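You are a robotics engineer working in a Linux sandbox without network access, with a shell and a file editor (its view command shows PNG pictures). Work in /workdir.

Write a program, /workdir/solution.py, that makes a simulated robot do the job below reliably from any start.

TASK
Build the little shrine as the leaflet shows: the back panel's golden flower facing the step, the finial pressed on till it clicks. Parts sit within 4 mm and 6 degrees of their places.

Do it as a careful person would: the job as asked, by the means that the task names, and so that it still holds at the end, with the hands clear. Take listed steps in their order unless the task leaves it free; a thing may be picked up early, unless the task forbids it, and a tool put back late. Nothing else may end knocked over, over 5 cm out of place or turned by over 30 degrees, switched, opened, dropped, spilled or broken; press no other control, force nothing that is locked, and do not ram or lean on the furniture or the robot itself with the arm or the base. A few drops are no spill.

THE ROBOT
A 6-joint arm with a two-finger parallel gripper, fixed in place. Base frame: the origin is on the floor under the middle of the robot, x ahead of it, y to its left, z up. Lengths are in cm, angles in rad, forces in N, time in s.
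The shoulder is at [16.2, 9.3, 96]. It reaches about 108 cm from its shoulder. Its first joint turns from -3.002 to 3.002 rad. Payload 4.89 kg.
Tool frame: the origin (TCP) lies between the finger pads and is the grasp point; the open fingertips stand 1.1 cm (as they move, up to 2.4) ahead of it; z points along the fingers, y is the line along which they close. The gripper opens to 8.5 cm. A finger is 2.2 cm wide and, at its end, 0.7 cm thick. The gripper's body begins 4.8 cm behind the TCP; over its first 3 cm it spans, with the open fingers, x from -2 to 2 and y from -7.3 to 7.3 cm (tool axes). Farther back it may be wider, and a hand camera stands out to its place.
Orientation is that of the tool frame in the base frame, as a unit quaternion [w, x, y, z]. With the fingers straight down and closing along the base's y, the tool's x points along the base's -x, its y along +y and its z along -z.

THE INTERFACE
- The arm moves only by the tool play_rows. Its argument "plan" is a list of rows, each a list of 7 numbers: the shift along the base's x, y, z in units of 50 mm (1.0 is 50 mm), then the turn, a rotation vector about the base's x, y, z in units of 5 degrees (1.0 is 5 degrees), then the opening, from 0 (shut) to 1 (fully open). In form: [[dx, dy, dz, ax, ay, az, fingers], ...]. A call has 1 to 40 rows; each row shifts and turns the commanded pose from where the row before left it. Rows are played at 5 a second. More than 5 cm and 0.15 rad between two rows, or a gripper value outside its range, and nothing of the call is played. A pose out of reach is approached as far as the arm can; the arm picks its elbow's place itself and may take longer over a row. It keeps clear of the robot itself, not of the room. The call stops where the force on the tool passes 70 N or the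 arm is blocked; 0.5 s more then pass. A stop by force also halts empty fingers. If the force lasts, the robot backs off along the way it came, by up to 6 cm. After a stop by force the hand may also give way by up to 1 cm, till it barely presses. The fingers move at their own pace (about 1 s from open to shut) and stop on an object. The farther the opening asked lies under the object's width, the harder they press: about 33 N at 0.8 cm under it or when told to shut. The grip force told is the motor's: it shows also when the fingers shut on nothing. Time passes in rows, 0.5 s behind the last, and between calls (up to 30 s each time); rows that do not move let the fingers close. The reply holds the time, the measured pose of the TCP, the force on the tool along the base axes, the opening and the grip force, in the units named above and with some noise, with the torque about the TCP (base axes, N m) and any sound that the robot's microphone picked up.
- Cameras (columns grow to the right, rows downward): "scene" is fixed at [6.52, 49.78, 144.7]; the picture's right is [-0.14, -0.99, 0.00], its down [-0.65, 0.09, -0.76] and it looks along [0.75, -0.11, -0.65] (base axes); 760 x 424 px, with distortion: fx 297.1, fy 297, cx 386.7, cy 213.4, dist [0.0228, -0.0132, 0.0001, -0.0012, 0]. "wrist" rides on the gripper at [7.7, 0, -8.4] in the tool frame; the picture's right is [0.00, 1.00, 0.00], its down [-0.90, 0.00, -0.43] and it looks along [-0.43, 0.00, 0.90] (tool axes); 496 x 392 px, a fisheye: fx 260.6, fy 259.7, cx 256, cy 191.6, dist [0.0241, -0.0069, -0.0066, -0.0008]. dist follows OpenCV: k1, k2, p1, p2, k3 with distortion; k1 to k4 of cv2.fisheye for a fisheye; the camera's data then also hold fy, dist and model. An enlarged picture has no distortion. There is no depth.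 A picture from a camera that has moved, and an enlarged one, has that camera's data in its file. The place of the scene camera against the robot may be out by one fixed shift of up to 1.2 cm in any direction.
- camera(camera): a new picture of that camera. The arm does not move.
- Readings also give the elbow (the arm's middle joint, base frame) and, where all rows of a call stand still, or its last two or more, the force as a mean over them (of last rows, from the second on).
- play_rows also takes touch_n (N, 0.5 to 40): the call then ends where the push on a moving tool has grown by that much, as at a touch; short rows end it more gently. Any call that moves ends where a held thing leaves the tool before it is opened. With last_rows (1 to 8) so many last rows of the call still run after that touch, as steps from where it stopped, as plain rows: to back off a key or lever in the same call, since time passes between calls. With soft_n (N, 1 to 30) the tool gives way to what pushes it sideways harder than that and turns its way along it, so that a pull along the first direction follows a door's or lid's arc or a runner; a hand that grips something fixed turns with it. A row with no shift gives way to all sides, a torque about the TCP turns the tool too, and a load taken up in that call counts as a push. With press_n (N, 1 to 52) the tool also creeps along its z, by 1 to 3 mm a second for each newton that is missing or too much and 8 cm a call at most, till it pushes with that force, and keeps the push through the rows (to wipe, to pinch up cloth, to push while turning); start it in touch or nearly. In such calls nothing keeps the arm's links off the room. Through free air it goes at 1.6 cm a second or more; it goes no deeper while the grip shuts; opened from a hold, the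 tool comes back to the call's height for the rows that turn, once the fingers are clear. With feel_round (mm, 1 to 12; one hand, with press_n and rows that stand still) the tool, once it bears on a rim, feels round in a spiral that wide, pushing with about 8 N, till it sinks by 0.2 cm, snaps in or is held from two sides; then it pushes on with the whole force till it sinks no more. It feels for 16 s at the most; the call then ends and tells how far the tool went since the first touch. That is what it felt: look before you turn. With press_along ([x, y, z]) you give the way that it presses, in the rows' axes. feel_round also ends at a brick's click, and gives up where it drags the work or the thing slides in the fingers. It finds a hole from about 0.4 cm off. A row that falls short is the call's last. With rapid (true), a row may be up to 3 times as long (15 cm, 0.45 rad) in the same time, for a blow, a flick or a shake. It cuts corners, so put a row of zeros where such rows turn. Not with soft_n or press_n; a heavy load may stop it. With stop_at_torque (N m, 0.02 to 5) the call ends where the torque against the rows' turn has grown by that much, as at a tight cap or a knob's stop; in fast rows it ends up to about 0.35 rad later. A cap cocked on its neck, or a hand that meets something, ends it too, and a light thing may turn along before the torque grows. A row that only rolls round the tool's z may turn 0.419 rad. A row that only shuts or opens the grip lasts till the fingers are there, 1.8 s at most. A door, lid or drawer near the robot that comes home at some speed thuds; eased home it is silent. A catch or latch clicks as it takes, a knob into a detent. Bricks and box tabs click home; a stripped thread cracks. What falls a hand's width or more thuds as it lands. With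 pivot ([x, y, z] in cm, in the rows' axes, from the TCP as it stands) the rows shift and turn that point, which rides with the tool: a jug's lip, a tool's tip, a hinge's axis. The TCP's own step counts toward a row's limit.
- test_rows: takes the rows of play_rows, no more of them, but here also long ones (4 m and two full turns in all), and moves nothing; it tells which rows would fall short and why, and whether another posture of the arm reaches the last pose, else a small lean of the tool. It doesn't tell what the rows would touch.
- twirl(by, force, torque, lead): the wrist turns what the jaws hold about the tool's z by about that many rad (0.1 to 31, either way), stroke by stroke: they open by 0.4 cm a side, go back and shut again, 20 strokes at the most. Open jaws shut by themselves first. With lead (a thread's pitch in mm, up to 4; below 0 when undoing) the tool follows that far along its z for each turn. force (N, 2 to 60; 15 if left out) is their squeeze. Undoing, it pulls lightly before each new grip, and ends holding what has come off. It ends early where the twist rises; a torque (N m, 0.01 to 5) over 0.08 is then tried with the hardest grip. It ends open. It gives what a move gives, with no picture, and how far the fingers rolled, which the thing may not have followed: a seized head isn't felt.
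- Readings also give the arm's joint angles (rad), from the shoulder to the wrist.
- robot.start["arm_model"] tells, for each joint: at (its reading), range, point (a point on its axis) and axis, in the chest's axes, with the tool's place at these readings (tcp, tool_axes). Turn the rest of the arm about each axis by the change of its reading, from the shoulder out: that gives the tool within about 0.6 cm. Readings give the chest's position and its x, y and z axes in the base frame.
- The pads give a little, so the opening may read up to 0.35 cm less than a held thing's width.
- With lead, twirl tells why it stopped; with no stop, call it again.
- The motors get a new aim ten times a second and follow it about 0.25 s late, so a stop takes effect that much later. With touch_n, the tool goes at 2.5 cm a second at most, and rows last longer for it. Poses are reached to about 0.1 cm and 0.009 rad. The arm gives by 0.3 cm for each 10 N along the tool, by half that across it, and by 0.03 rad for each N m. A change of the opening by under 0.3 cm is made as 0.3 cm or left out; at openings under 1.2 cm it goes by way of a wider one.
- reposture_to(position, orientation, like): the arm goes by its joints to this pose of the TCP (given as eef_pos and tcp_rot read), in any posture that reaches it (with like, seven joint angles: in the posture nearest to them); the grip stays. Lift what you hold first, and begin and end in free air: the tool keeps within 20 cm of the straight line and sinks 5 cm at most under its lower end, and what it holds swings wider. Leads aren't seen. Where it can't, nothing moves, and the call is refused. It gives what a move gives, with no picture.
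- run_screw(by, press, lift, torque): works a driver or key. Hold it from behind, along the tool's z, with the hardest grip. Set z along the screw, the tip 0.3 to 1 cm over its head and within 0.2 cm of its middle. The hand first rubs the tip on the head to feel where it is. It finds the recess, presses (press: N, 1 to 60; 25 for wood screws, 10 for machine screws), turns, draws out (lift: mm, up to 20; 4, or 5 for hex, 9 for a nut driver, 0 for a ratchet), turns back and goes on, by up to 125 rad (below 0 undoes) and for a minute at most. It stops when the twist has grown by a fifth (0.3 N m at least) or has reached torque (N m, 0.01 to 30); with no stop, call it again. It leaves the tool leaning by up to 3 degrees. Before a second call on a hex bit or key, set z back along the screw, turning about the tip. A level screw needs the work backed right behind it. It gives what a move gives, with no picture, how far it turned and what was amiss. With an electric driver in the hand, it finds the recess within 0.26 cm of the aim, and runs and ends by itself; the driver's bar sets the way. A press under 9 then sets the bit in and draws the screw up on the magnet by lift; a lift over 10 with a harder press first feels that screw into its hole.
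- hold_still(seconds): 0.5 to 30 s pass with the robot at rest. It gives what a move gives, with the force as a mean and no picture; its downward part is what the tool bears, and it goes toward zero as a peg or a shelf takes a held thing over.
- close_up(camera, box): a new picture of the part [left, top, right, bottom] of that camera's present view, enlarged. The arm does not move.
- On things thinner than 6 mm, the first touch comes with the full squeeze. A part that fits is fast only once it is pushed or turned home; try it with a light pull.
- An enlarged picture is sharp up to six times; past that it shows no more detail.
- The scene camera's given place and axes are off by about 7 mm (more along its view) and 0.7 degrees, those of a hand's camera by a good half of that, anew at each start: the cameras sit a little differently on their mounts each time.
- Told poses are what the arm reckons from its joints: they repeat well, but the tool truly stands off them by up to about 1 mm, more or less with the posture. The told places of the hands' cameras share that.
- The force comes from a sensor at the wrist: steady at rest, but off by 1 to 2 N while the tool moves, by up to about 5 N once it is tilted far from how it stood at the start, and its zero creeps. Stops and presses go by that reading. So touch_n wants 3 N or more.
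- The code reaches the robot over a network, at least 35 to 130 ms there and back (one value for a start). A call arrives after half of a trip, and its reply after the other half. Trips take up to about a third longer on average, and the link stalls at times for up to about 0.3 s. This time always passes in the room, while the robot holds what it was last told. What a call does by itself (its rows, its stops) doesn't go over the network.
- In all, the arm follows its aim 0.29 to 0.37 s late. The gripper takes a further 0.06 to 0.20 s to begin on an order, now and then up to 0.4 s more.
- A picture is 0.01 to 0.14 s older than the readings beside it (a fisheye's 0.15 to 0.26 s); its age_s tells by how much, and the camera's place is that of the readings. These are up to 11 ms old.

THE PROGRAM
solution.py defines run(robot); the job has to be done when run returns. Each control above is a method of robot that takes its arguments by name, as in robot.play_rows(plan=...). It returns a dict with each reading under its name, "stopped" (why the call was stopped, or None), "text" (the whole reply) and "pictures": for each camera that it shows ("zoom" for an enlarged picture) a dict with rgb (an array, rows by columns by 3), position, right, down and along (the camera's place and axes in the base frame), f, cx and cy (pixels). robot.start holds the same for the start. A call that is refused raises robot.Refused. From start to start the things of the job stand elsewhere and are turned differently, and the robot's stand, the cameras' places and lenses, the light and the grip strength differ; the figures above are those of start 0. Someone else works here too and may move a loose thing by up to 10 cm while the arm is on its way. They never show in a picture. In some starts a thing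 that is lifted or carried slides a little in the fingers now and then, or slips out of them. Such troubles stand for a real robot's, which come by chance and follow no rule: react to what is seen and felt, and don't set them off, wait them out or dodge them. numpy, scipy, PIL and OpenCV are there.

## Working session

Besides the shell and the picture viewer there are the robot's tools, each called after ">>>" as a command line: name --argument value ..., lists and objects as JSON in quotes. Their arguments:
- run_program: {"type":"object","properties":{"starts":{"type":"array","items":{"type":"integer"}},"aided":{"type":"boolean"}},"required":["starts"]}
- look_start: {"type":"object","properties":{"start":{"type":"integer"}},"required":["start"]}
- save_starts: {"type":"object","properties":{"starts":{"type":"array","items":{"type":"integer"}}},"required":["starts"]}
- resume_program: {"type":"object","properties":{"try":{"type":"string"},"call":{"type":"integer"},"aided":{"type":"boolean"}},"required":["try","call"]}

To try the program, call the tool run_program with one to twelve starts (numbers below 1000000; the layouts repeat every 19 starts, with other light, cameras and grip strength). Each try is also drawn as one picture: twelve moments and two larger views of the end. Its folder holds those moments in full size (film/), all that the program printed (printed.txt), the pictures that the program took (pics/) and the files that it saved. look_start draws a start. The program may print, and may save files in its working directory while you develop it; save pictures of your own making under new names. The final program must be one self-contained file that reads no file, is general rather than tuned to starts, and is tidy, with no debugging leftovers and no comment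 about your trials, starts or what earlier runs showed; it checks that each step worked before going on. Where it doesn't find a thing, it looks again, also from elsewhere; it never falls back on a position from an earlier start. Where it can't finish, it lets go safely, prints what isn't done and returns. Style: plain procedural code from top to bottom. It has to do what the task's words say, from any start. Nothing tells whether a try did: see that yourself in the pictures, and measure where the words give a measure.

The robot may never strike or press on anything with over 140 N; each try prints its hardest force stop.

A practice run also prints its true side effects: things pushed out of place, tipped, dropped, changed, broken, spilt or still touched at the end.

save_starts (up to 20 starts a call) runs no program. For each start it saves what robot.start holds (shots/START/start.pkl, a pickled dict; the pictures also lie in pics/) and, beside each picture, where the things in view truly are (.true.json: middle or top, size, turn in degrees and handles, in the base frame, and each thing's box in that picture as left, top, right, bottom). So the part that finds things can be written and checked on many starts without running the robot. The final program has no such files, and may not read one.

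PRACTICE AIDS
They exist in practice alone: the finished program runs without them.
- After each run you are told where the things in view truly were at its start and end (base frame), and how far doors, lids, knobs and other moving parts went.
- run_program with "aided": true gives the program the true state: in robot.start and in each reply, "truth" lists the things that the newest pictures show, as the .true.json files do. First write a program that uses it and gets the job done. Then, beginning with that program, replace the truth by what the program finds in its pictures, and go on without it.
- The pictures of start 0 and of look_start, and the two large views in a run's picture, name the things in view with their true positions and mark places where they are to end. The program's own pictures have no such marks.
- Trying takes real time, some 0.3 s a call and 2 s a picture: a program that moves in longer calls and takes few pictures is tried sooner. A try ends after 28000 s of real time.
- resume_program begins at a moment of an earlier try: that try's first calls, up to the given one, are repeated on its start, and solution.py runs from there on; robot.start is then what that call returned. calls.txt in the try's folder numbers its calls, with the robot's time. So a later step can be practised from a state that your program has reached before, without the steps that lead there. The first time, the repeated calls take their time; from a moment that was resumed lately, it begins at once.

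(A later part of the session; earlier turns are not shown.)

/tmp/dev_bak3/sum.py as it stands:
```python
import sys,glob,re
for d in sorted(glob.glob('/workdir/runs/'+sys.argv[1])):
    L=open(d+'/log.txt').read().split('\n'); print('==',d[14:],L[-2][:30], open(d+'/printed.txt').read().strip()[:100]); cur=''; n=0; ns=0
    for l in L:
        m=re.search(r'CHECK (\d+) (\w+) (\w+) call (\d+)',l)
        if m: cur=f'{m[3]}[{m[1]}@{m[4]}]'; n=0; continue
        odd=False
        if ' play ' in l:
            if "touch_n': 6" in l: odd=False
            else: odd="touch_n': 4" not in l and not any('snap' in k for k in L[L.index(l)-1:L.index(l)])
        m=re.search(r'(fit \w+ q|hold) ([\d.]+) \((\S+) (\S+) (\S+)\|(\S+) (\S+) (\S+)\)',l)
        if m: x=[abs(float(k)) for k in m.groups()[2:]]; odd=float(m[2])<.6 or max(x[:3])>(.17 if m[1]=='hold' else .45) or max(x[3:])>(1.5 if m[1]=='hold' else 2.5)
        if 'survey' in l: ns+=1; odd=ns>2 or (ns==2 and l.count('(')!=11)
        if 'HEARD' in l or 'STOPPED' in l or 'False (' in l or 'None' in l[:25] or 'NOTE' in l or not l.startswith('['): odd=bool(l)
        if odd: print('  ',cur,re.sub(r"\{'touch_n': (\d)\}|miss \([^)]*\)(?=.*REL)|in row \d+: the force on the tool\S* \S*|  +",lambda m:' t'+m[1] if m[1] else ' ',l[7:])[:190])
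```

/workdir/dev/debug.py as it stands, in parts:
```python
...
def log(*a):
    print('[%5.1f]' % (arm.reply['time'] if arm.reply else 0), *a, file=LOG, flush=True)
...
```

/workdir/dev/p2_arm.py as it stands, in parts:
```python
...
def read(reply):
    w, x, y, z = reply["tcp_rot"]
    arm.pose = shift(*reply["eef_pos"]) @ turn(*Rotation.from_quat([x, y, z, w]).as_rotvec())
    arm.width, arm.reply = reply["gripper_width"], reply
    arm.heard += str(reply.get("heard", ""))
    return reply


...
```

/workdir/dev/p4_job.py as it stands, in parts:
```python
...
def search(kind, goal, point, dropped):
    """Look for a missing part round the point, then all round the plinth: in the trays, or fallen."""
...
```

>>> run_program --starts '[11,3,13,14,16,18]' --aided true

```text
start 11: the program ran to its end; ended at 476 s after 247 calls; force stops 0; side effects: none; picture: runs/028_start11/film.png
truly, at the start (base frame, cm): shrine plinth middle [88.9, 9.0, 75.5], turned -48.0 degrees; shrine pillar middle [64.6, 29.7, 80.9], turned -47.0 degrees; shrine pillar middle [67.7, 26.4, 80.9], turned -47.0 degrees; shrine pillar middle [70.7, 23.1, 80.9], turned -47.0 degrees; shrine pillar middle [73.8, 19.9, 80.9], turned -47.0 degrees; green side rail middle [60.3, 21.9, 76.9], turned 43.0 degrees; green side rail middle [65.7, 16.0, 76.9], turned 43.0 degrees; painted back panel middle [75.0, 30.3, 79.4], turned -47.0 degrees; shrine roof middle [108.8, -5.4, 76.6], turned -40.0 degrees; square tower tier middle [95.7, -11.5, 75.9], turned -40.0 degrees; ribbed tower dome middle [100.9, -15.7, 76.2], turned -40.0 degrees; small tower finial middle [105.5, -19.6, 76.3], turned -40.0 degrees
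truly, at the end (base frame, cm): shrine plinth middle [88.9, 9.0, 75.5], turned -48.0 degrees; shrine pillar middle [98.2, 7.8, 82.0], turned -47.0 degrees; shrine pillar middle [88.5, 18.4, 82.0], turned -47.0 degrees; shrine pillar middle [90.5, 0.8, 82.1], turned -47.0 degrees; shrine pillar middle [80.8, 11.5, 82.1], turned -47.0 degrees; painted back panel middle [93.4, 13.2, 80.5], turned -48.0 degrees; shrine roof middle [89.5, 9.6, 88.6], turned -48.0 degrees; square tower tier middle [89.4, 9.6, 91.2], turned -47.0 degrees; ribbed tower dome middle [89.4, 9.6, 93.4], turned -39.0 degrees; small tower finial middle [89.4, 9.6, 96.1], turned -24.0 degrees; shrine roof tray middle [105.7, -9.1, 74.6], turned -40.0 degrees; little shrine leaflet middle [109.4, 29.5, 87.3], turned -54.0 degrees; shrine pillar tray middle [68.1, 23.8, 74.9], turned -47.0 degrees
The shrine is built.

start 3: the program ran to its end; ended at 601 s after 307 calls; force stops 0; side effects: none; picture: runs/028_start3/film.png
truly, at the start (base frame, cm): shrine plinth middle [85.4, 3.9, 75.5], turned -41.0 degrees; shrine pillar middle [59.6, 24.8, 80.9], turned -41.0 degrees; shrine pillar middle [63.0, 21.9, 80.9], turned -41.0 degrees; shrine pillar middle [66.3, 18.9, 80.9], turned -41.0 degrees; shrine pillar middle [69.7, 15.9, 80.9], turned -41.0 degrees; green side rail middle [56.0, 16.7, 76.9], turned 49.0 degrees; green side rail middle [62.0, 11.4, 76.9], turned 49.0 degrees; painted back panel middle [69.9, 26.4, 79.4], turned -41.0 degrees; shrine roof middle [107.5, -10.4, 76.6], turned -43.0 degrees; square tower tier middle [94.1, -15.7, 75.9], turned -43.0 degrees; ribbed tower dome middle [99.0, -20.2, 76.2], turned -43.0 degrees; small tower finial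 middle [103.4, -24.3, 76.3], turned -43.0 degrees; shrine pillar tray middle [63.6, 19.2, 74.9], turned -41.0 degrees
truly, at the end (base frame, cm): shrine plinth middle [85.4, 3.9, 75.5], turned -41.0 degrees; shrine pillar middle [94.9, 3.8, 82.0], turned -50.0 degrees; shrine pillar middle [84.0, 13.2, 82.0], turned -41.0 degrees; shrine pillar middle [88.1, -4.1, 82.0], turned -49.0 degrees; shrine pillar middle [77.2, 5.4, 82.1], turned -42.0 degrees; green side rail middle [80.5, 9.3, 78.0], turned 49.0 degrees; shrine roof middle [86.0, 4.5, 88.6], turned -41.0 degrees; square tower tier middle [86.1, 4.4, 91.2], turned -41.0 degrees; ribbed tower dome middle [86.1, 4.4, 93.4], turned -48.0 degrees; small tower finial middle [86.1, 4.4, 96.1], turned -29.0 degrees; shrine roof tray middle [104.3, -13.9, 74.6], turned -43.0 degrees; little shrine leaflet middle [105.8, 22.1, 87.3], turned -42.0 degrees
The shrine is built.

start 13: the program ran to its end; ended at 446 s after 236 calls; force stops 0; side effects: none; picture: runs/028_start13/film.png
truly, at the start (base frame, cm): shrine plinth middle [80.9, -0.3, 75.5], turned -45.0 degrees; shrine pillar middle [57.7, 21.8, 80.9], turned -44.0 degrees; shrine pillar middle [61.0, 18.7, 80.9], turned -44.0 degrees; shrine pillar middle [64.2, 15.6, 80.9], turned -44.0 degrees; shrine pillar middle [67.5, 12.5, 80.9], turned -44.0 degrees; green side rail middle [53.8, 13.7, 76.9], turned 46.0 degrees; green side rail middle [59.6, 8.2, 76.9], turned 46.0 degrees; painted back panel middle [68.1, 22.9, 79.4], turned -44.0 degrees; shrine roof middle [100.3, -15.0, 76.6], turned -40.0 degrees; square tower tier middle [87.2, -21.0, 75.9], turned -40.0 degrees; ribbed tower dome middle [92.4,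 -25.3, 76.2], turned -40.0 degrees; small tower finial middle [97.0, -29.1, 76.3], turned -40.0 degrees
truly, at the end (base frame, cm): shrine plinth middle [80.9, -0.3, 75.5], turned -45.0 degrees; shrine pillar middle [90.3, -1.1, 82.0], turned -43.0 degrees; shrine pillar middle [80.2, 9.1, 82.0], turned -44.0 degrees; shrine pillar middle [82.9, -8.5, 82.0], turned -44.0 degrees; shrine pillar middle [72.8, 1.7, 82.0], turned -37.0 degrees; green side rail middle [86.6, -4.8, 78.0], turned 45.0 degrees; green side rail middle [76.5, 5.4, 78.0], turned 45.0 degrees; painted back panel middle [85.2, 3.9, 80.5], turned -45.0 degrees; shrine roof middle [81.5, 0.2, 88.6], turned -45.0 degrees; square tower tier middle [81.5, 0.2, 91.2], turned -45.0 degrees; ribbed tower dome middle [81.4, 0.2, 93.4], turned -39.0 degrees; small tower finial middle [81.4, 0.2, 96.1], turned -39.0 degrees; shrine roof tray middle [97.2, -18.7, 74.6], turned -40.0 degrees; little shrine leaflet middle [101.5, 23.5, 87.3], turned -50.0 degrees; shrine pillar tray middle [61.5, 16.0, 74.9], turned -44.0 degrees
The shrine is built.

start 14: the program ran to its end; ended at 528 s after 256 calls; force stops 0; side effects: none; picture: runs/028_start14/film.png
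truly, at the start (base frame, cm): shrine plinth middle [70.0, 11.1, 75.5], turned -30.0 degrees; shrine pillar middle [48.3, 33.8, 80.9], turned -45.0 degrees; shrine pillar middle [51.4, 30.6, 80.9], turned -45.0 degrees; shrine pillar middle [54.6, 27.4, 80.9], turned -45.0 degrees; shrine pillar middle [57.8, 24.2, 80.9], turned -45.0 degrees; green side rail middle [44.2, 25.8, 76.9], turned 45.0 degrees; green side rail middle [49.9, 20.2, 76.9], turned 45.0 degrees; painted back panel middle [58.7, 34.6, 79.4], turned -45.0 degrees; shrine roof middle [92.8, -5.6, 76.6], turned -53.0 degrees; square tower tier middle [78.6, -8.4, 75.9], turned -53.0 degrees; ribbed tower dome middle [82.7, -13.8, 76.2], turned -53.0 degrees; small tower finial middle [86.3, -18.6, 76.3], turned -53.0 degrees; shrine pillar tray middle [52.0, 27.9, 74.9], turned -45.0 degrees
truly, at the end (base frame, cm): shrine plinth middle [70.0, 11.1, 75.5], turned -30.0 degrees; shrine pillar middle [79.3, 12.8, 82.0], turned -45.0 degrees; shrine pillar middle [66.8, 20.1, 82.0], turned -45.0 degrees; shrine pillar middle [74.0, 3.8, 82.1], turned -45.0 degrees; shrine pillar middle [61.6, 11.0, 82.1], turned -45.0 degrees; green side rail middle [64.2, 15.5, 78.0], turned 60.0 degrees; shrine roof middle [70.5, 11.9, 88.6], turned -30.0 degrees; square tower tier middle [70.5, 11.9, 91.2], turned -120.0 degrees; ribbed tower dome middle [70.6, 11.9, 93.4], turned -38.0 degrees; small tower finial middle [70.6, 11.9, 96.1], turned -53.0 degrees; shrine roof tray middle [88.9, -8.5, 74.6], turned -53.0 degrees; little shrine leaflet middle [90.4, 34.4, 87.3], turned -48.0 degrees; shrine pillar tray middle [52.0, 27.9, 74.9], turned -45.0 degrees
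The shrine is built.

start 16: the program ran to its end; ended at 443 s after 232 calls; force stops 0; side effects: none; picture: runs/028_start16/film.png
truly, at the start (base frame, cm): shrine plinth middle [78.6, 13.3, 75.5], turned -36.0 degrees; shrine pillar middle [53.5, 32.8, 80.9], turned -40.0 degrees; shrine pillar middle [56.9, 29.9, 80.9], turned -40.0 degrees; shrine pillar middle [60.4, 27.0, 80.9], turned -40.0 degrees; shrine pillar middle [63.8, 24.1, 80.9], turned -40.0 degrees; green side rail middle [50.1, 24.5, 76.9], turned 50.0 degrees; green side rail middle [56.2, 19.4, 76.9], turned 50.0 degrees; painted back panel middle [63.8, 34.6, 79.4], turned -40.0 degrees; shrine roof middle [98.1, -6.0, 76.6], turned -29.0 degrees; square tower tier middle [86.3, -14.3, 75.9], turned -29.0 degrees; ribbed tower dome middle [92.1, -17.5, 76.2], turned -29.0 degrees; small tower finial middle [97.4, -20.5, 76.3], turned -29.0 degrees; shrine pillar tray middle [57.7, 27.3, 74.9], turned -40.0 degrees
truly, at the end (base frame, cm): shrine plinth middle [78.6, 13.3, 75.5], turned -36.0 degrees; shrine pillar middle [88.0, 14.0, 82.0], turned -40.0 degrees; shrine pillar middle [76.3, 22.5, 82.0], turned -40.0 degrees; shrine pillar middle [81.9, 5.6, 82.1], turned -40.0 degrees; shrine pillar middle [70.3, 14.0, 82.0], turned -40.0 degrees; green side rail middle [85.0, 9.8, 78.0], turned 54.0 degrees; green side rail middle [73.3, 18.2, 78.0], turned 54.0 degrees; painted back panel middle [82.2, 18.2, 80.5], turned -36.0 degrees; shrine roof middle [79.1, 14.0, 88.6], turned -36.0 degrees; square tower tier middle [79.0, 13.9, 91.2], turned -36.0 degrees; ribbed tower dome middle [79.0, 14.0, 93.4], turned -29.0 degrees; small tower finial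 middle [79.0, 14.0, 96.1], turned -29.0 degrees; shrine roof tray middle [95.7, -10.2, 74.6], turned -29.0 degrees; little shrine leaflet middle [95.0, 32.1, 87.3], turned -43.0 degrees; shrine pillar tray middle [57.7, 27.3, 74.9], turned -40.0 degrees
The shrine is built.

start 18: the program ran to its end; ended at 570 s after 306 calls; force stops 0; side effects: none; picture: runs/028_start18/film.png
truly, at the start (base frame, cm): shrine plinth middle [82.6, 8.0, 75.5], turned -44.0 degrees; shrine pillar middle [56.5, 27.6, 80.9], turned -40.0 degrees; shrine pillar middle [60.0, 24.7, 80.9], turned -40.0 degrees; shrine pillar middle [63.4, 21.9, 80.9], turned -40.0 degrees; shrine pillar middle [66.9, 19.0, 80.9], turned -40.0 degrees; green side rail middle [53.2, 19.3, 76.9], turned 50.0 degrees; green side rail middle [59.3, 14.2, 76.9], turned 50.0 degrees; painted back panel middle [66.8, 29.4, 79.4], turned -40.0 degrees; shrine roof middle [104.2, -6.6, 76.6], turned -47.0 degrees; square tower tier middle [90.5, -11.0, 75.9], turned -47.0 degrees; ribbed tower dome middle [95.0, -15.9, 76.2], turned -47.0 degrees; small tower finial middle [99.1, -20.3, 76.3], turned -47.0 degrees; shrine pillar tray middle [60.7, 22.1, 74.9], turned -40.0 degrees
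truly, at the end (base frame, cm): shrine plinth middle [82.6, 7.9, 75.5], turned -44.0 degrees; shrine pillar middle [92.0, 7.3, 82.0], turned -40.0 degrees; shrine pillar middle [81.7, 17.3, 82.0], turned -39.0 degrees; shrine pillar middle [84.7, -0.2, 82.1], turned -39.0 degrees; shrine pillar middle [74.4, 9.9, 82.1], turned -40.0 degrees; green side rail middle [88.3, 3.5, 78.0], turned 46.0 degrees; green side rail middle [78.0, 13.6, 78.0], turned 46.0 degrees; painted back panel middle [86.8, 12.3, 80.5], turned -44.0 degrees; shrine roof middle [83.2, 8.5, 88.6], turned -44.0 degrees; square tower tier middle [83.2, 8.5, 91.2], turned -44.0 degrees; ribbed tower dome middle [83.3, 8.5, 93.4], turned -47.0 degrees; small tower finial middle [83.3, 8.5, 96.1], turned -48.0 degrees; shrine roof tray middle [100.7, -9.9, 74.6], turned -47.0 degrees; little shrine leaflet middle [103.1, 28.5, 87.3], turned -35.0 degrees
The shrine is built.
```

```bash
cd /workdir; python dev/sum.py '028*' 8 | cut -c1-170 | head -90
```

```text
== 028_start11 [475.3] end 47.686281611 The shrine is built.
   panel[1@33]  #3 hold 0.81 (-0.07 0.05 -0.30|0.0 0.6 -0.1) 0.59 true-est [-0.1 0.04 0.31] tilt 0/1
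   panel[1@33]  lowered True (0.09 -0.01 -0.32|0.2 -0.0 0.2) NOTE
   rail[4@60]  STOPPED stopped in row 9: the held thing left the tool; the commanded pose is now the measured one [65.33, 15.82, 82.68] call 70
   rail[4@60]  #14 fallen rail q 0.78 at [-20.8 -13.3 -0.1] lean 1 bottom 74.50 true-est [-0.04 -0.06 0.01] tilt 0 10s
   rail[4@60]  plan rail yaw 44 tilt 15d -> yaw 42 tilt 15d NOTE
   finial[21@225]  HEARD snap 17 call 240
== 028_start13 [445.6] end 39.090667554 The shrine is built.
   tier[17@179]  #46 hold 0.88 (0.00 0.01 -0.36|1.1 -0.0 -0.1) 4.6 true-est [-0.02 -0.05 -0.02] tilt 2/1
   finial[21@214]  HEARD snap 17 call 229
== 028_start14 [526.9] end 66.932201614 The shrine is built.
   panel[1@37]  #6 seated panel False 0.35 0.35 (-0.01 0.06 -0.00|0.8 -0.1 0.9) NOTE
   panel[1@37]  #8 fallen panel q 0.73 at [-0. 5.1 3.5] lean 3 bottom 75.66 true-est [-0.02 -0.01 -0.04] tilt 2 27s
   panel[1@37]  plan panel yaw 150 tilt 15d -> yaw -30 tilt 15d NOTE
   finial[22@232]  HEARD snap 17 call 249
== 028_start16 [442.3] end 37.10683089 The shrine is built.
   finial[21@211]  #54 hold 0.74 (0.03 0.11 -0.19|0.5 -0.0 0.0) 1.89 true-est [ 0.04 -0.01 0.2 ] tilt 0/0
   finial[21@211]  HEARD snap 10 call 225
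== 028_start18 [568.7] end 119.362014762 The shrine is built.
   panel[1@37]  #6 seated panel False 0.39 0.38 (0.10 0.08 0.15|0.3 -0.6 1.2) NOTE
   panel[1@37]  #8 fallen panel q 0.60 at [0. 5.1 3.5] lean 3 bottom 75.65 true-est [-0.05 0. -0.03] tilt 2 78s
   panel[1@37]  plan panel yaw -45 tilt 15d -> yaw -44 tilt 15d NOTE
   panel[2@61]  lowered False (-0.02 0.05 1.40|-0.3 -0.3 0.1) NOTE
   panel[2@61]  lowered False (-0.01 0.07 1.43|0.0 0.0 0.0) NOTE
   panel[2@61]  lowered False (-0.00 0.00 1.39|-0.2 -0.1 -0.1) NOTE
   panel[2@61]  lowered False (-0.02 0.07 1.33|0.2 -0.6 -0.0) NOTE
   panel[2@61]  lowered False (0.03 0.04 1.41|0.3 -0.2 -0.2) NOTE
   roof[16@227]  #60 hold 0.83 (-0.05 0.09 -0.39|2.1 0.0 0.0) 5.6 true-est [ 0.05 0.03 -0.1 ] tilt 3/2
   roof[16@227]  #61 fit plinth q 0.56 (-0.00 0.01 -0.00|-0.0 0.0 0.1)
   finial[22@286]  HEARD snap call 294
== 028_start3 [600.1] end 98.441715563 The shrine is built.
   panel[1@34]  lowered False (0.00 -0.00 1.44|0.0 0.1 0.1) NOTE
   panel[1@34]  lowered False (0.02 0.07 1.46|0.2 0.0 -0.1) NOTE
   panel[1@34]  lowered False (0.02 0.03 1.46|-0.2 -0.1 0.3) NOTE
   panel[1@34]  #15 seated panel False 0.71 0.81 (-0.00 -0.02 0.07|-0.2 -0.3 -0.3) NOTE
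   panel[1@34]  #17 fallen panel q 0.72 at [0. 5.2 3.5] lean 1 bottom 75.63 true-est [ 0.08 -0.02 -0.02] tilt 0 28s
   panel[1@34]  plan panel yaw -41 tilt 15d -> yaw -41 tilt 15d NOTE
   panel[2@85]  #22 seated panel False 0.71 0.82 (-0.00 -0.02 0.06|-0.2 -0.1 -0.2) NOTE
   panel[2@85]  #24 fallen panel q 0.71 at [0. 5.2 3.5] lean 1 bottom 75.59 true-est [ 0.06 -0.03 0.02] tilt 0 28s
   panel[2@85]  plan panel yaw -41 tilt 15d -> yaw -41 tilt 15d NOTE
   panel[3@108]  #29 seated panel True 0.74 0.74 (0.03 -0.02 0.06|-0.2 -0.2 -0.2) NOTE
   finial[23@286]  #77 hold 0.79 (-0.08 -0.04 -0.19|0.3 -0.0 -0.0) 1.84 true-est [-0.07 0.06 0.13] tilt 1/0
   finial[23@286]  HEARD snap 10 call 300
```

```bash
cd /workdir && sed -n 1,32p runs/028_start14/log.txt | cut -c1-200; cat dev/show.py; python dev/show.py 028_start14 0 2 3 6 8 9 10 13 14
```

```text
[ 28.1] calibrate True (70.45 11.85 77.00|0.0 -0.0 -30.3) (-0.24 -0.22 0.05|0.3 -0.1 0.1)
[ 40.5] #0 survey pan88(59,35) pil71(55,27) pil71(51,31) pil69(48,34) pil76(58,24) rai83(44,26) rai85(50,20)
[ 57.0] #1 survey pan88(59,35) pil71(55,27) pil71(51,31) pil69(48,34) pil76(58,24) rai83(44,26) rai85(50,20) roo82(93,-6) tie81(79,-8) dom86(83,-14) fin70(86,-19)
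[ 57.0] CHECK 0 build panel call 30
[ 57.0] plan panel yaw -45 tilt 15d -> yaw -30 tilt 15d 
[ 61.1]   #2 fit panel q 0.89 (-0.02 -0.04 0.00|-0.0 -0.0 -0.3)
[ 69.8]    grip 0 0.6 36.9 F [ 0.7  0.4 -0.1]
[ 72.4] CHECK 1 place panel call 37
[ 76.4]   #3 hold 0.68 (0.09 0.03 0.04|0.1 -0.6 -0.0) 0.6 true-est [-0.03  0.01  0.01] tilt 0/1
[ 76.4]   #4 fit plinth q 0.89 (-0.01 0.02 -0.00|-0.0 -0.0 -0.0)
[ 76.4]   #5 fit plinth q 0.79 (-0.00 0.03 0.00|0.0 0.0 0.0)
[ 80.6]    settle [-0.01  0.03  0.05] [-0.03  0.39 -0.04] 0.0s
[ 86.4]    lowered True (0.02 -0.00 0.09|-0.0 0.1 0.0) 
[ 90.4]   #6 seated panel False 0.35 0.35 (-0.01 0.06 -0.00|0.8 -0.1 0.9) NOTE
[ 96.9] NOTE #8 fallen panel q 0.73 at [-0.   5.1  3.5] lean 3 bottom 75.66 true-est [-0.02 -0.01 -0.04] tilt 2 27s
[ 96.9] plan panel yaw 150 tilt 15d -> yaw -30 tilt 15d NOTE
[127.8]   #9 fit panel q 0.75 (-0.11 0.20 -0.00|1.2 0.2 0.1)
[135.2]    grip 0 0.6 36.3 F [-0.4 -0.4  1.4]
[137.8] CHECK 2 place panel call 58
[143.7]   #10 hold 0.72 (0.11 0.01 0.03|0.0 -0.2 -0.1) 0.6 true-est [-0.    0.01 -0.06] tilt 0/0
[143.7]   #11 fit plinth q 0.89 (-0.01 -0.02 -0.00|0.0 0.0 0.0)
[143.7]   #12 fit plinth q 0.81 (-0.00 0.02 0.00|0.0 0.0 0.0)
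[152.5]    settle [0.04 0.02 0.04] [-0.17  0.06 -0.2 ] 4.2s
[158.2]    lowered True (0.02 -0.01 0.07|0.1 -0.1 0.2) 
[162.4]   #13 seated panel True 0.75 0.64 (-0.01 0.00 -0.04|0.3 0.0 0.1) 
[162.4] CHECK 3 build rail call 71
[162.4] plan rail yaw 45 tilt 15d -> yaw 60 tilt 15d 
[167.3]   #14 fit rail q 0.93 (0.01 0.01 0.00|0.0 -0.0 0.2)
[174.8]    grip 0 0.6 36.9 F [0.3 0.  1. ]
[177.5] CHECK 4 place rail call 77
[183.7]   #15 hold 0.92 (0.05 -0.00 0.02|0.0 -0.4 -0.0) 0.6 true-est [ 0.05  0.05 -0.03] tilt 0/1
[183.7]   #16 fit plinth q 0.87 (0.03 -0.07 -0.00|-0.0 -0.0 0.0)
import sys,glob; sys.path.insert(0,'/workdir/dev')
from mont import *
d=sorted(glob.glob('/workdir/runs/'+sys.argv[1]))[-1]; n=[int(k) for k in sys.argv[2:]]
c=496 if len(n)<=6 else 400
mont([Image.open(f'{d}/o{k:03d}.jpg') for k in n],'/tmp/a.png',cols=min(len(n),3 if len(n)<=6 else 4),cell=(c,c))
```

View /tmp/a.png

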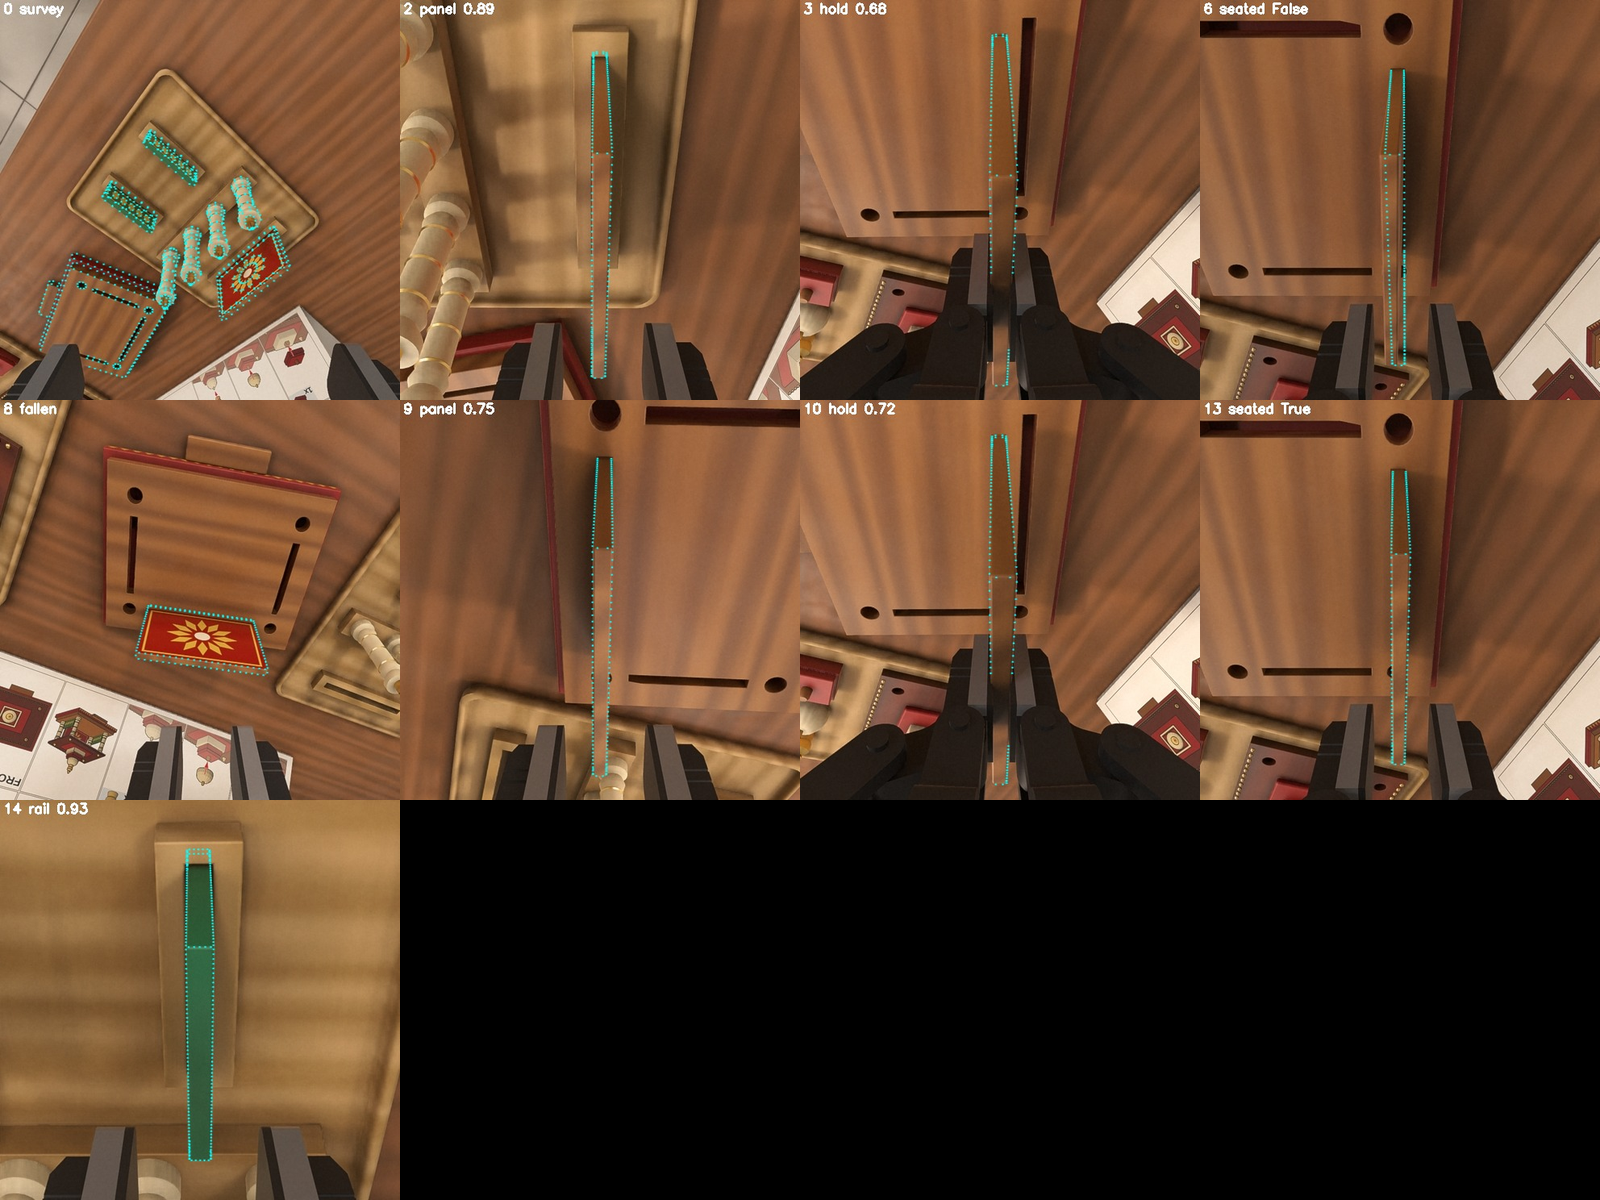

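```bash
cd /workdir; sed -n 4,48p runs/028_start3/log.txt | cut -c1-170; echo; sed -n 4,62p runs/028_start18/log.txt | cut -c1-170; ls runs/028_start14/film | head -20; grep -h "seated \(panel\|rail\)" runs/0{19,2[1-8]}*/log.txt | awk '{for(i=1;i<=NF;i++) if($i=="seated") printf "%s:%s/%s ", substr($(i+1),1,1),$(i+3),$(i+4)}'
```

```text
[ 46.4] #1 survey pan84(70,26) pil76(60,25) pil75(63,22) pil74(70,16) pil72(66,19) rai76(62,11) rai75(56,17) roo79(107,-10) tie68(94,-16) dom70(99,-20) fin71(103,-24)
[ 46.4] CHECK 0 build panel call 27
[ 46.4] plan panel yaw -41 tilt 15d -> yaw -41 tilt 15d 
[ 56.3]   #2 fit panel q 0.81 (0.11 -0.06 0.01|0.0 -0.1 -0.3)
[ 64.4]    grip 0 0.6 20.9 F [ 0.  -0.4 -0.1]
[ 66.9] CHECK 1 place panel call 34
[ 71.0]   #3 hold 0.83 (-0.09 -0.08 0.06|0.1 0.2 -0.3) 0.6 true-est [0.03 0.05 0.02] tilt 0/0
[ 71.0]   #4 fit plinth q 0.84 (-0.01 0.03 -0.00|0.0 0.0 0.2)
[ 71.0]   #5 fit plinth q 0.79 (0.02 0.02 0.00|0.0 0.0 -0.0)
[ 76.1]    settle [-0.01  0.02  0.  ] [-0.04  0.18 -0.11] 1.3s
[ 79.1]    lowered False (0.00 -0.00 1.44|0.0 0.1 0.1) NOTE
[ 82.3]   #6 hold 0.8 (0.00 -0.00 -0.00|-0.1 -0.0 0.1) 0.6 true-est [ 0.06  0.02 -0.04] tilt 0/0
[ 82.3]   #7 fit plinth q 0.84 (-0.00 -0.03 0.00|0.0 0.0 -0.0)
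[ 82.3]   #8 fit plinth q 0.77 (0.01 0.03 0.00|0.0 0.0 -0.0)
[ 87.4]    settle [ 0.02 -0.05 -0.03] [-0.14  0.    0.12] 1.3s
[ 90.2]    lowered False (0.02 0.07 1.46|0.2 0.0 -0.1) NOTE
[ 93.3]   #9 hold 0.8 (-0.03 -0.00 0.01|0.0 0.1 -0.0) 0.6 true-est [ 0.03  0.01 -0.03] tilt 0/0
[ 93.3]   #10 fit plinth q 0.85 (-0.01 -0.01 0.00|0.0 0.0 0.0)
[ 93.3]   #11 fit plinth q 0.77 (0.01 0.03 0.00|0.0 0.0 -0.0)
[ 99.8]    settle [-0.   -0.01 -0.05] [ 0.19 -0.14 -0.35] 2.5s
[102.7]    lowered False (0.02 0.03 1.46|-0.2 -0.1 0.3) NOTE
[105.9]   #12 hold 0.78 (-0.01 0.00 0.00|0.0 0.1 -0.0) 0.6 true-est [ 0.01  0.06 -0.09] tilt 0/0
[105.9]   #13 fit plinth q 0.85 (-0.00 -0.04 -0.00|0.0 0.0 0.0)
[105.9]   #14 fit plinth q 0.77 (0.02 0.02 0.00|0.0 0.0 -0.0)
[111.1]    settle [-0.01 -0.03 -0.02] [0.04 0.07 0.18] 1.3s
[116.6]    lowered True (0.03 -0.04 0.04|-0.1 0.0 -0.3) 
[120.6]   #15 seated panel False 0.71 0.81 (-0.00 -0.02 0.07|-0.2 -0.3 -0.3) NOTE
[126.6] NOTE #17 fallen panel q 0.72 at [0.  5.2 3.5] lean 1 bottom 75.63 true-est [ 0.08 -0.02 -0.02] tilt 0 28s
[126.6] plan panel yaw -41 tilt 15d -> yaw -41 tilt 15d NOTE
[158.2]   #18 fit panel q 0.85 (0.02 -0.10 0.00|-0.7 0.2 0.1)
[166.3]    grip 0 0.6 21.3 F [-1.2 -1.1  0.3]
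[168.8] CHECK 2 place panel call 85
[170.1]   #19 hold 0.8 (-0.02 -0.08 0.02|0.0 -0.2 -0.2) 0.6 true-est [ 0.04  0.09 -0.11] tilt 0/0
[170.1]   #20 fit plinth q 0.85 (-0.02 -0.04 0.00|0.0 0.0 -0.0)
[170.1]   #21 fit plinth q 0.78 (0.01 0.02 0.00|0.0 0.0 -0.0)
[173.9]    settle [-0.   -0.   -0.04] [0.18 0.19 0.04] 0.0s
[179.5]    lowered True (0.04 -0.06 0.05|-0.2 0.2 -0.1) 
[183.4]   #22 seated panel False 0.71 0.82 (-0.00 -0.02 0.06|-0.2 -0.1 -0.2) NOTE
[189.4] NOTE #24 fallen panel q 0.71 at [0.  5.2 3.5] lean 1 bottom 75.59 true-est [ 0.06 -0.03  0.02] tilt 0 28s
[189.4] plan panel yaw -41 tilt 15d -> yaw -41 tilt 15d NOTE
[221.6]   #25 fit panel q 0.78 (0.07 -0.09 0.01|-0.5 -0.1 0.1)
[231.0]    grip 0 0.6 22.2 F [-1.1 -0.5  0.3]
[233.4] CHECK 3 place panel call 108
[234.7]   #26 hold 0.82 (-0.06 -0.09 0.04|0.0 0.1 -0.3) 0.6 true-est [ 0.03  0.05 -0.1 ] tilt 0/1
[234.7]   #27 fit plinth q 0.85 (-0.00 -0.01 0.00|0.0 0.0 0.0)

[ 45.0] #1 survey pan74(67,29) pil72(56,28) pil71(63,22) pil70(67,19) pil70(60,25) rai76(53,19) rai85(59,14) roo74(104,-7) tie72(91,-11) dom79(95,-16) fin74(99,-20)
[ 45.0] CHECK 0 build panel call 28
[ 45.0] plan panel yaw -38 tilt 15d -> yaw -44 tilt 15d 
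[ 54.8]   #2 fit panel q 0.87 (0.01 0.08 0.00|0.0 -0.0 -1.7)
[ 66.0]    grip 0 0.59 27.6 F [ 1.1 -0.1  0.5]
[ 68.5] CHECK 1 place panel call 37
[ 72.7]   #3 hold 0.82 (0.03 -0.05 -0.02|0.1 -0.1 -0.3) 0.59 true-est [ 0.02  0.02 -0.01] tilt 0/0
[ 72.7]   #4 fit plinth q 0.84 (0.01 -0.03 0.00|0.0 0.0 0.1)
[ 72.7]   #5 fit plinth q 0.81 (0.00 0.03 0.00|0.0 0.0 -0.0)
[ 76.5]    settle [ 0.01  0.03 -0.  ] [ 0.04  0.3  -0.09] 0.0s
[ 82.3]    lowered True (0.05 -0.04 0.00|-0.0 -0.2 0.1) 
[ 86.3]   #6 seated panel False 0.39 0.38 (0.10 0.08 0.15|0.3 -0.6 1.2) NOTE
[ 92.4] NOTE #8 fallen panel q 0.60 at [0.  5.1 3.5] lean 3 bottom 75.65 true-est [-0.05  0.   -0.03] tilt 2 78s
[ 92.4] plan panel yaw -45 tilt 15d -> yaw -44 tilt 15d NOTE
[126.7]   #9 fit panel q 0.84 (-0.04 -0.11 -0.00|-0.6 0.3 0.1)
[137.6]    grip 0 0.59 27.4 F [1.  0.  1.3]
[140.1] CHECK 2 place panel call 61
[141.5]   #10 hold 0.85 (0.06 -0.05 -0.04|0.1 -0.3 -0.3) 0.59 true-est [-0.02 -0.07 -0.05] tilt 0/1
[141.5]   #11 fit plinth q 0.84 (-0.02 -0.01 0.00|0.0 0.0 0.0)
[141.5]   #12 fit plinth q 0.82 (0.01 0.02 0.00|0.0 0.0 -0.0)
[146.6]    settle [-0.04 -0.05  0.01] [ 0.18  0.13 -0.15] 1.3s
[149.7]    lowered False (-0.02 0.05 1.40|-0.3 -0.3 0.1) NOTE
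[152.9]   #13 hold 0.8 (-0.01 -0.01 0.01|-0.1 0.0 0.0) 0.59 true-est [-0.05  0.04 -0.07] tilt 0/0
[152.9]   #14 fit plinth q 0.82 (-0.00 -0.03 -0.00|0.0 0.0 -0.0)
[152.9]   #15 fit plinth q 0.81 (0.01 0.02 0.00|0.0 0.0 -0.0)
[156.8]    settle [-0.   -0.05 -0.02] [ 0.01  0.13 -0.05] 0.0s
[159.7]    lowered False (-0.01 0.07 1.43|0.0 0.0 0.0) NOTE
[162.9]   #16 hold 0.84 (0.01 0.00 -0.00|0.0 -0.0 0.0) 0.59 true-est [-0.02 -0.07 -0.04] tilt 0/0
[162.9]   #17 fit plinth q 0.84 (0.00 -0.02 0.00|0.0 0.0 0.0)
[162.9]   #18 fit plinth q 0.82 (0.01 0.03 0.00|0.0 0.0 -0.0)
[168.1]    settle [-0.05 -0.02 -0.04] [ 0.2   0.26 -0.08] 1.3s
[171.0]    lowered False (-0.00 0.00 1.39|-0.2 -0.1 -0.1) NOTE
[174.2]   #19 hold 0.81 (-0.00 0.01 0.00|0.0 0.0 0.1) 0.59 true-est [ 0.01  0.   -0.04] tilt 1/0
[174.2]   #20 fit plinth q 0.82 (-0.01 -0.07 -0.00|0.0 0.0 -0.0)
[174.2]   #21 fit plinth q 0.81 (0.01 0.03 0.00|0.0 0.0 -0.0)
[179.4]    settle [ 0.03  0.04 -0.02] [-0.18 -0.33  0.05] 1.3s
[182.5]    lowered False (-0.02 0.07 1.33|0.2 -0.6 -0.0) NOTE
[185.7]   #22 hold 0.84 (0.02 -0.01 0.00|-0.0 -0.2 -0.1) 0.59 true-est [-0.06  0.06  0.  ] tilt 1/0
[185.7]   #23 fit plinth q 0.81 (0.01 -0.02 0.00|0.0 -0.0 0.0)
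[185.7]   #24 fit plinth q 0.80 (0.01 0.03 0.00|0.0 0.0 -0.0)
[189.5]    settle [-0.02  0.02  0.  ] [-0.18  0.02 -0.03] 0.0s
[192.6]    lowered False (0.03 0.04 1.41|0.3 -0.2 -0.2) NOTE
[195.8]   #25 hold 0.8 (-0.00 0.02 0.05|0.0 -0.1 0.2) 0.59 true-est [-0.04 -0.07 -0.1 ] tilt 1/0
[195.8]   #26 fit plinth q 0.81 (-0.03 -0.03 -0.00|0.0 0.0 0.0)
[195.8]   #27 fit plinth q 0.79 (0.02 0.02 0.00|0.0 0.0 -0.0)
[199.7]    settle [-0.03  0.03  0.01] [ 0.21 -0.04 -0.02] 0.0s
[205.3]    lowered True (0.02 0.04 0.05|-0.0 -0.2 -0.0) 
[209.4]   #28 seated panel True 0.81 0.63 (0.00 -0.03 0.01|0.0 -0.2 -0.2) 
[209.4] CHECK 3 build rail call 114
[209.4] plan rail yaw 50 tilt 15d -> yaw 46 tilt 15d 
[214.6]   #29 fit rail q 0.92 (-0.01 -0.03 -0.00|-0.0 0.0 0.0)
[224.4]    grip 0 0.59 27.0 F [ 0.6 -0.2  0.8]
[226.9] CHECK 4 place rail call 122
[233.3]   #30 hold 0.88 (0.09 -0.04 -0.03|0.0 -0.3 -0.0) 0.59 true-est [-0.06  0.02  0.  ] tilt 0/1
[233.3]   #31 fit plinth q 0.82 (-0.01 -0.04 0.00|-0.0 0.0 -0.1)
[233.3]   #32 fit plinth q 0.79 (-0.01 0.01 0.00|-0.0 -0.0 -0.0)
[237.2]    settle [-0.02 -0.02 -0.01] [-0.05  0.02  0.01] 0.0s
[243.0]    lowered True (0.01 -0.05 -0.02|0.0 -0.3 0.1) 
[246.8]   #33 seated rail True 0.90 0.72 (-0.02 -0.02 0.01|0.1 -0.1 -0.1) 
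00_0s.png
01_25s.png
02_44s.png
03_76s.png
04_124s.png
05_162s.png
06_194s.png
07_245s.png
08_289s.png
09_365s.png
10_427s.png
11_528s.png
p:0.83/0.62 r:0.90/0.72 r:0.90/0.75 p:0.79/0.64 r:0.90/0.78 r:0.90/0.69 p:0.82/0.60 r:0.90/0.74 r:0.91/0.70 p:0.81/0.68 r:0.90/0.74 r:0.89/0.71 p:0.79/0.58 r:0.87/0.73 r:0.90/0.73 p:0.89/0.68 r:0.88/0.73 r:0.90/0.75 p:0.76/0.59 r:0.86/0.73 r:0.86/0.68 p:0.76/0.66 r:0.88/0.74 r:0.92/0.68 p:0.79/0.61 r:0.87/0.68 r:0.87/0.75 p:0.87/0.68 r:0.90/0.73 r:0.88/0.73 p:0.76/0.55 r:0.86/0.70 r:0.86/0.69 p:0.87/0.69 r:0.91/0.75 r:0.89/0.73 p:0.79/0.69 r:0.89/0.73 r:0.90/0.77 p:0.89/0.67 r:0.91/0.74 r:0.92/0.75 p:0.35/0.35 p:0.75/0.64 r:0.92/0.73 r:0.94/0.73 p:0.83/0.63 r:0.87/0.72 r:0.91/0.72 p:0.39/0.38 p:0.81/0.63 r:0.90/0.72 r:0.91/0.73 p:0.71/0.81 p:0.71/0.82 p:0.74/0.74 r:0.86/0.70 r:0.86/0.65 
```

View /workdir/runs/028_start14/film.png

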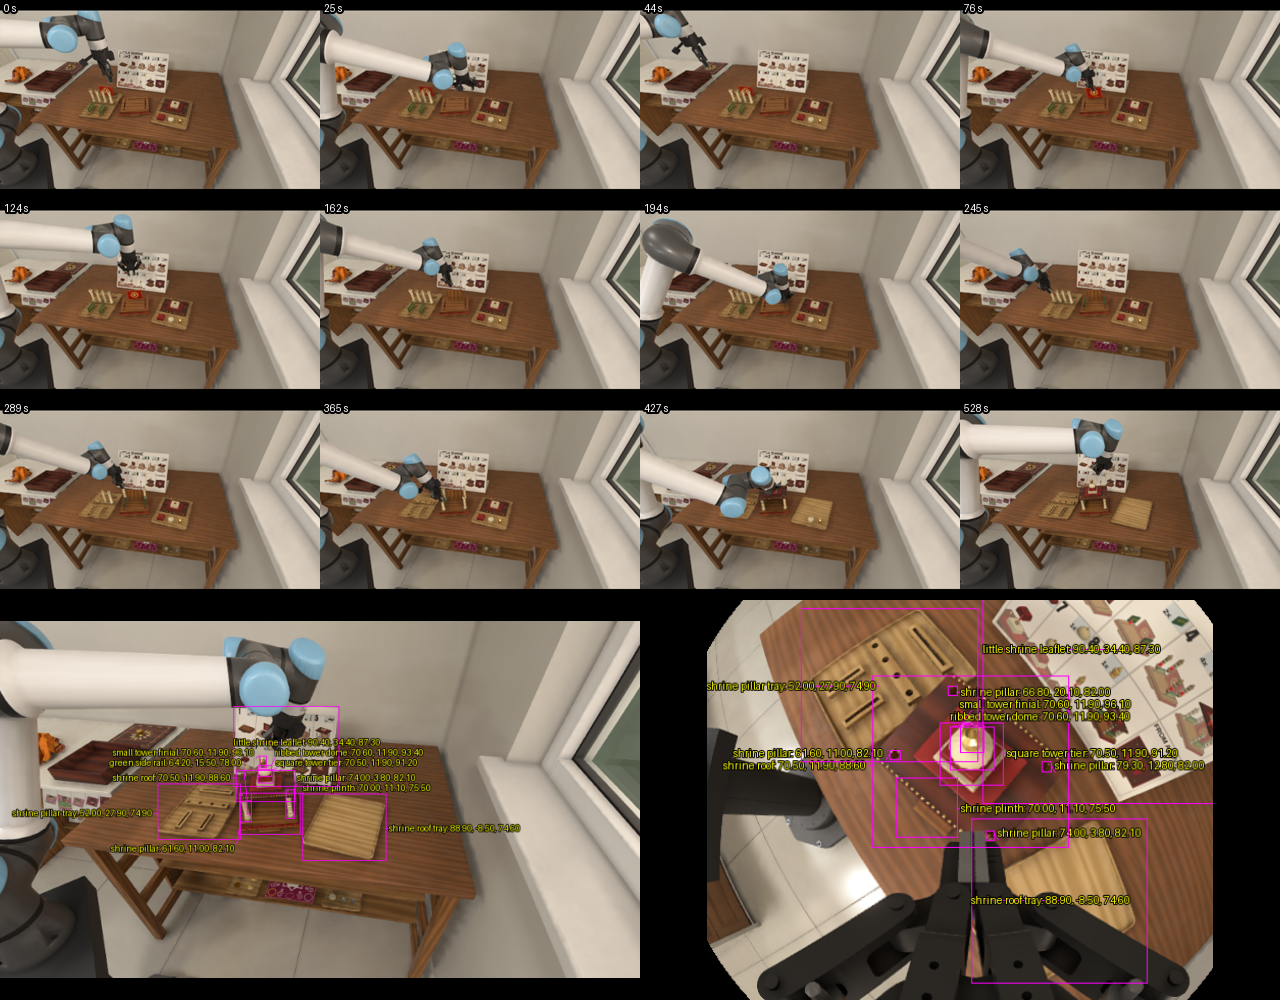

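```bash
cd /workdir && cat > dev/lowstat.py <<'E'
import sys,glob,re
for kind in sys.argv[2:]:
  print(kind)
  for d in sorted(sum((glob.glob('/workdir/runs/'+p) for p in sys.argv[1].split(',')),[])):
    try: L=open(d+'/log.txt').read().split('\n')
    except: continue
    cur=None; out=[]; h=''
    for l in L:
        m=re.search(r'CHECK (\d+) (\w+) (\w+)',l)
        if m:
            cur=m[3]
            if cur==kind and m[2]=='place': out.append('|')
        m=re.search(r'hold [\d.]+ \((\S+) (\S+) (\S+)\|(\S+) (\S+) (\S+)\)',l)
        if m and cur==kind and out and out[-1]=='|': out.append('h%s/%s'%(m[2],m[6]))
        m=re.search(r'lowered (\w+) \((\S+) (\S+) (\S+)\|(\S+) (\S+) (\S+)\)',l)
        if m and cur==kind: out.append(('ok' if m[1]=='True' else 'NO')+'(%s,%s)'%(m[2],m[3]))
    if out: print(' ',d[14:].replace('_start','/'),' '.join(out)[:200].replace('0.','.'))
E
python dev/lowstat.py '019*,021*,024*,025*,028*' panel rail
```

```text
panel
  019/2 | h.04/-.0 ok(.04,.01)
  019/5 | h-.01/.0 ok(.06,-.02)
  019/6 | h-.01/-.1 ok(.04,.03)
  019/8 | h.04/-.1 ok(.02,.00)
  021/1020 | h-.03/-.2 ok(.04,-.01)
  021/2028 | h-.02/-.1 ok(.01,-.04)
  021/30 | h-.03/-.2 ok(.02,-.04)
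  021/3037 | h.04/-.1 ok(.06,.04)
  024/1020 | h-.04/-.2 ok(-.00,-.01)
  024/2028 | h-.02/-.1 ok(-.04,-.02)
  024/30 | h-.04/-.1 ok(-.01,-.01)
  024/3020 | h-.04/-.0 ok(-.01,.00)
  028/11 | h.05/-.1 ok(.09,-.01)
  028/13 | h.02/.1 ok(.00,.02)
  028/14 | h.03/-.0 ok(.02,-.00) | h.01/-.1 ok(.02,-.01)
  028/16 | h.08/.1 ok(.08,.07)
  028/18 | h-.05/-.3 ok(.05,-.04) | h-.05/-.3 NO(-.02,.05) NO(-.01,.07) NO(-.00,.00) NO(-.02,.07) NO(.03,.04) ok(.02,.04)
  028/3 | h-.08/-.3 NO(.00,-.00) NO(.02,.07) NO(.02,.03) ok(.03,-.04) | h-.08/-.2 ok(.04,-.06) | h-.09/-.3 ok(.07,-.05)
rail
  019/2 | h.03/-.1 ok(.00,-.01) | h.03/-.1 ok(.06,.04)
  019/5 | h-.02/-.1 ok(.01,-.00) | h-.02/-.0 ok(.03,.00)
  019/6 | h-.01/-.0 ok(.01,-.03) | h-.01/-.0 ok(.01,.02)
  019/8 | h.08/.2 NO(-.04,.03) NO(-.03,-.01) ok(.06,.03) | h.07/.2 ok(.07,.01)
  021/1020 | h-.00/.1 ok(.03,-.02) | | h-.01/.1 ok(.00,-.02)
  021/2028 | h-.02/.0 ok(.03,.02) | h-.02/-.1 ok(.05,-.04)
  021/30 | | h-.01/.1 ok(.02,.02) | h-.03/-.2 ok(.02,-.04)
  021/3037 | h.03/-.0 ok(-.02,.03) | h.03/-.0 ok(-.01,.01)
  024/1020 | h-.02/.2 ok(.04,-.00) | h-.18/2.2 NO(.01,-.43) ok(.03,.03) | h-.02/.2 ok(.02,.00)
  024/2028 | h-.03/.0 ok(.01,.01) | h-.03/-.0 ok(.01,.01)
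  024/30 | | h-.02/.1 ok(.06,-.01) | h-.04/-.1 ok(.02,-.03)
  024/3020 | h-.03/.0 ok(.06,.02) | h-.05/-.2 ok(.06,-.01)
  028/11 | h.04/-.1 ok(.04,-.00) | h.04/-.2 ok(-.00,.04)
  028/13 | h.01/-.0 ok(.01,.03) | h.01/-.1 ok(.02,-.02)
  028/14 | h-.00/-.0 ok(.00,.01) | h-.00/-.0 ok(-.01,.02)
  028/16 | h.05/.2 ok(.00,.03) | h.04/.0 ok(-.00,.01)
  028/18 | h-.04/-.0 ok(.01,-.05) | h-.05/-.1 ok(.01,-.03)
  028/3 | h-.08/-.1 ok(-.02,-.02) | h-.08/-.2 ok(.03,-.07)
```

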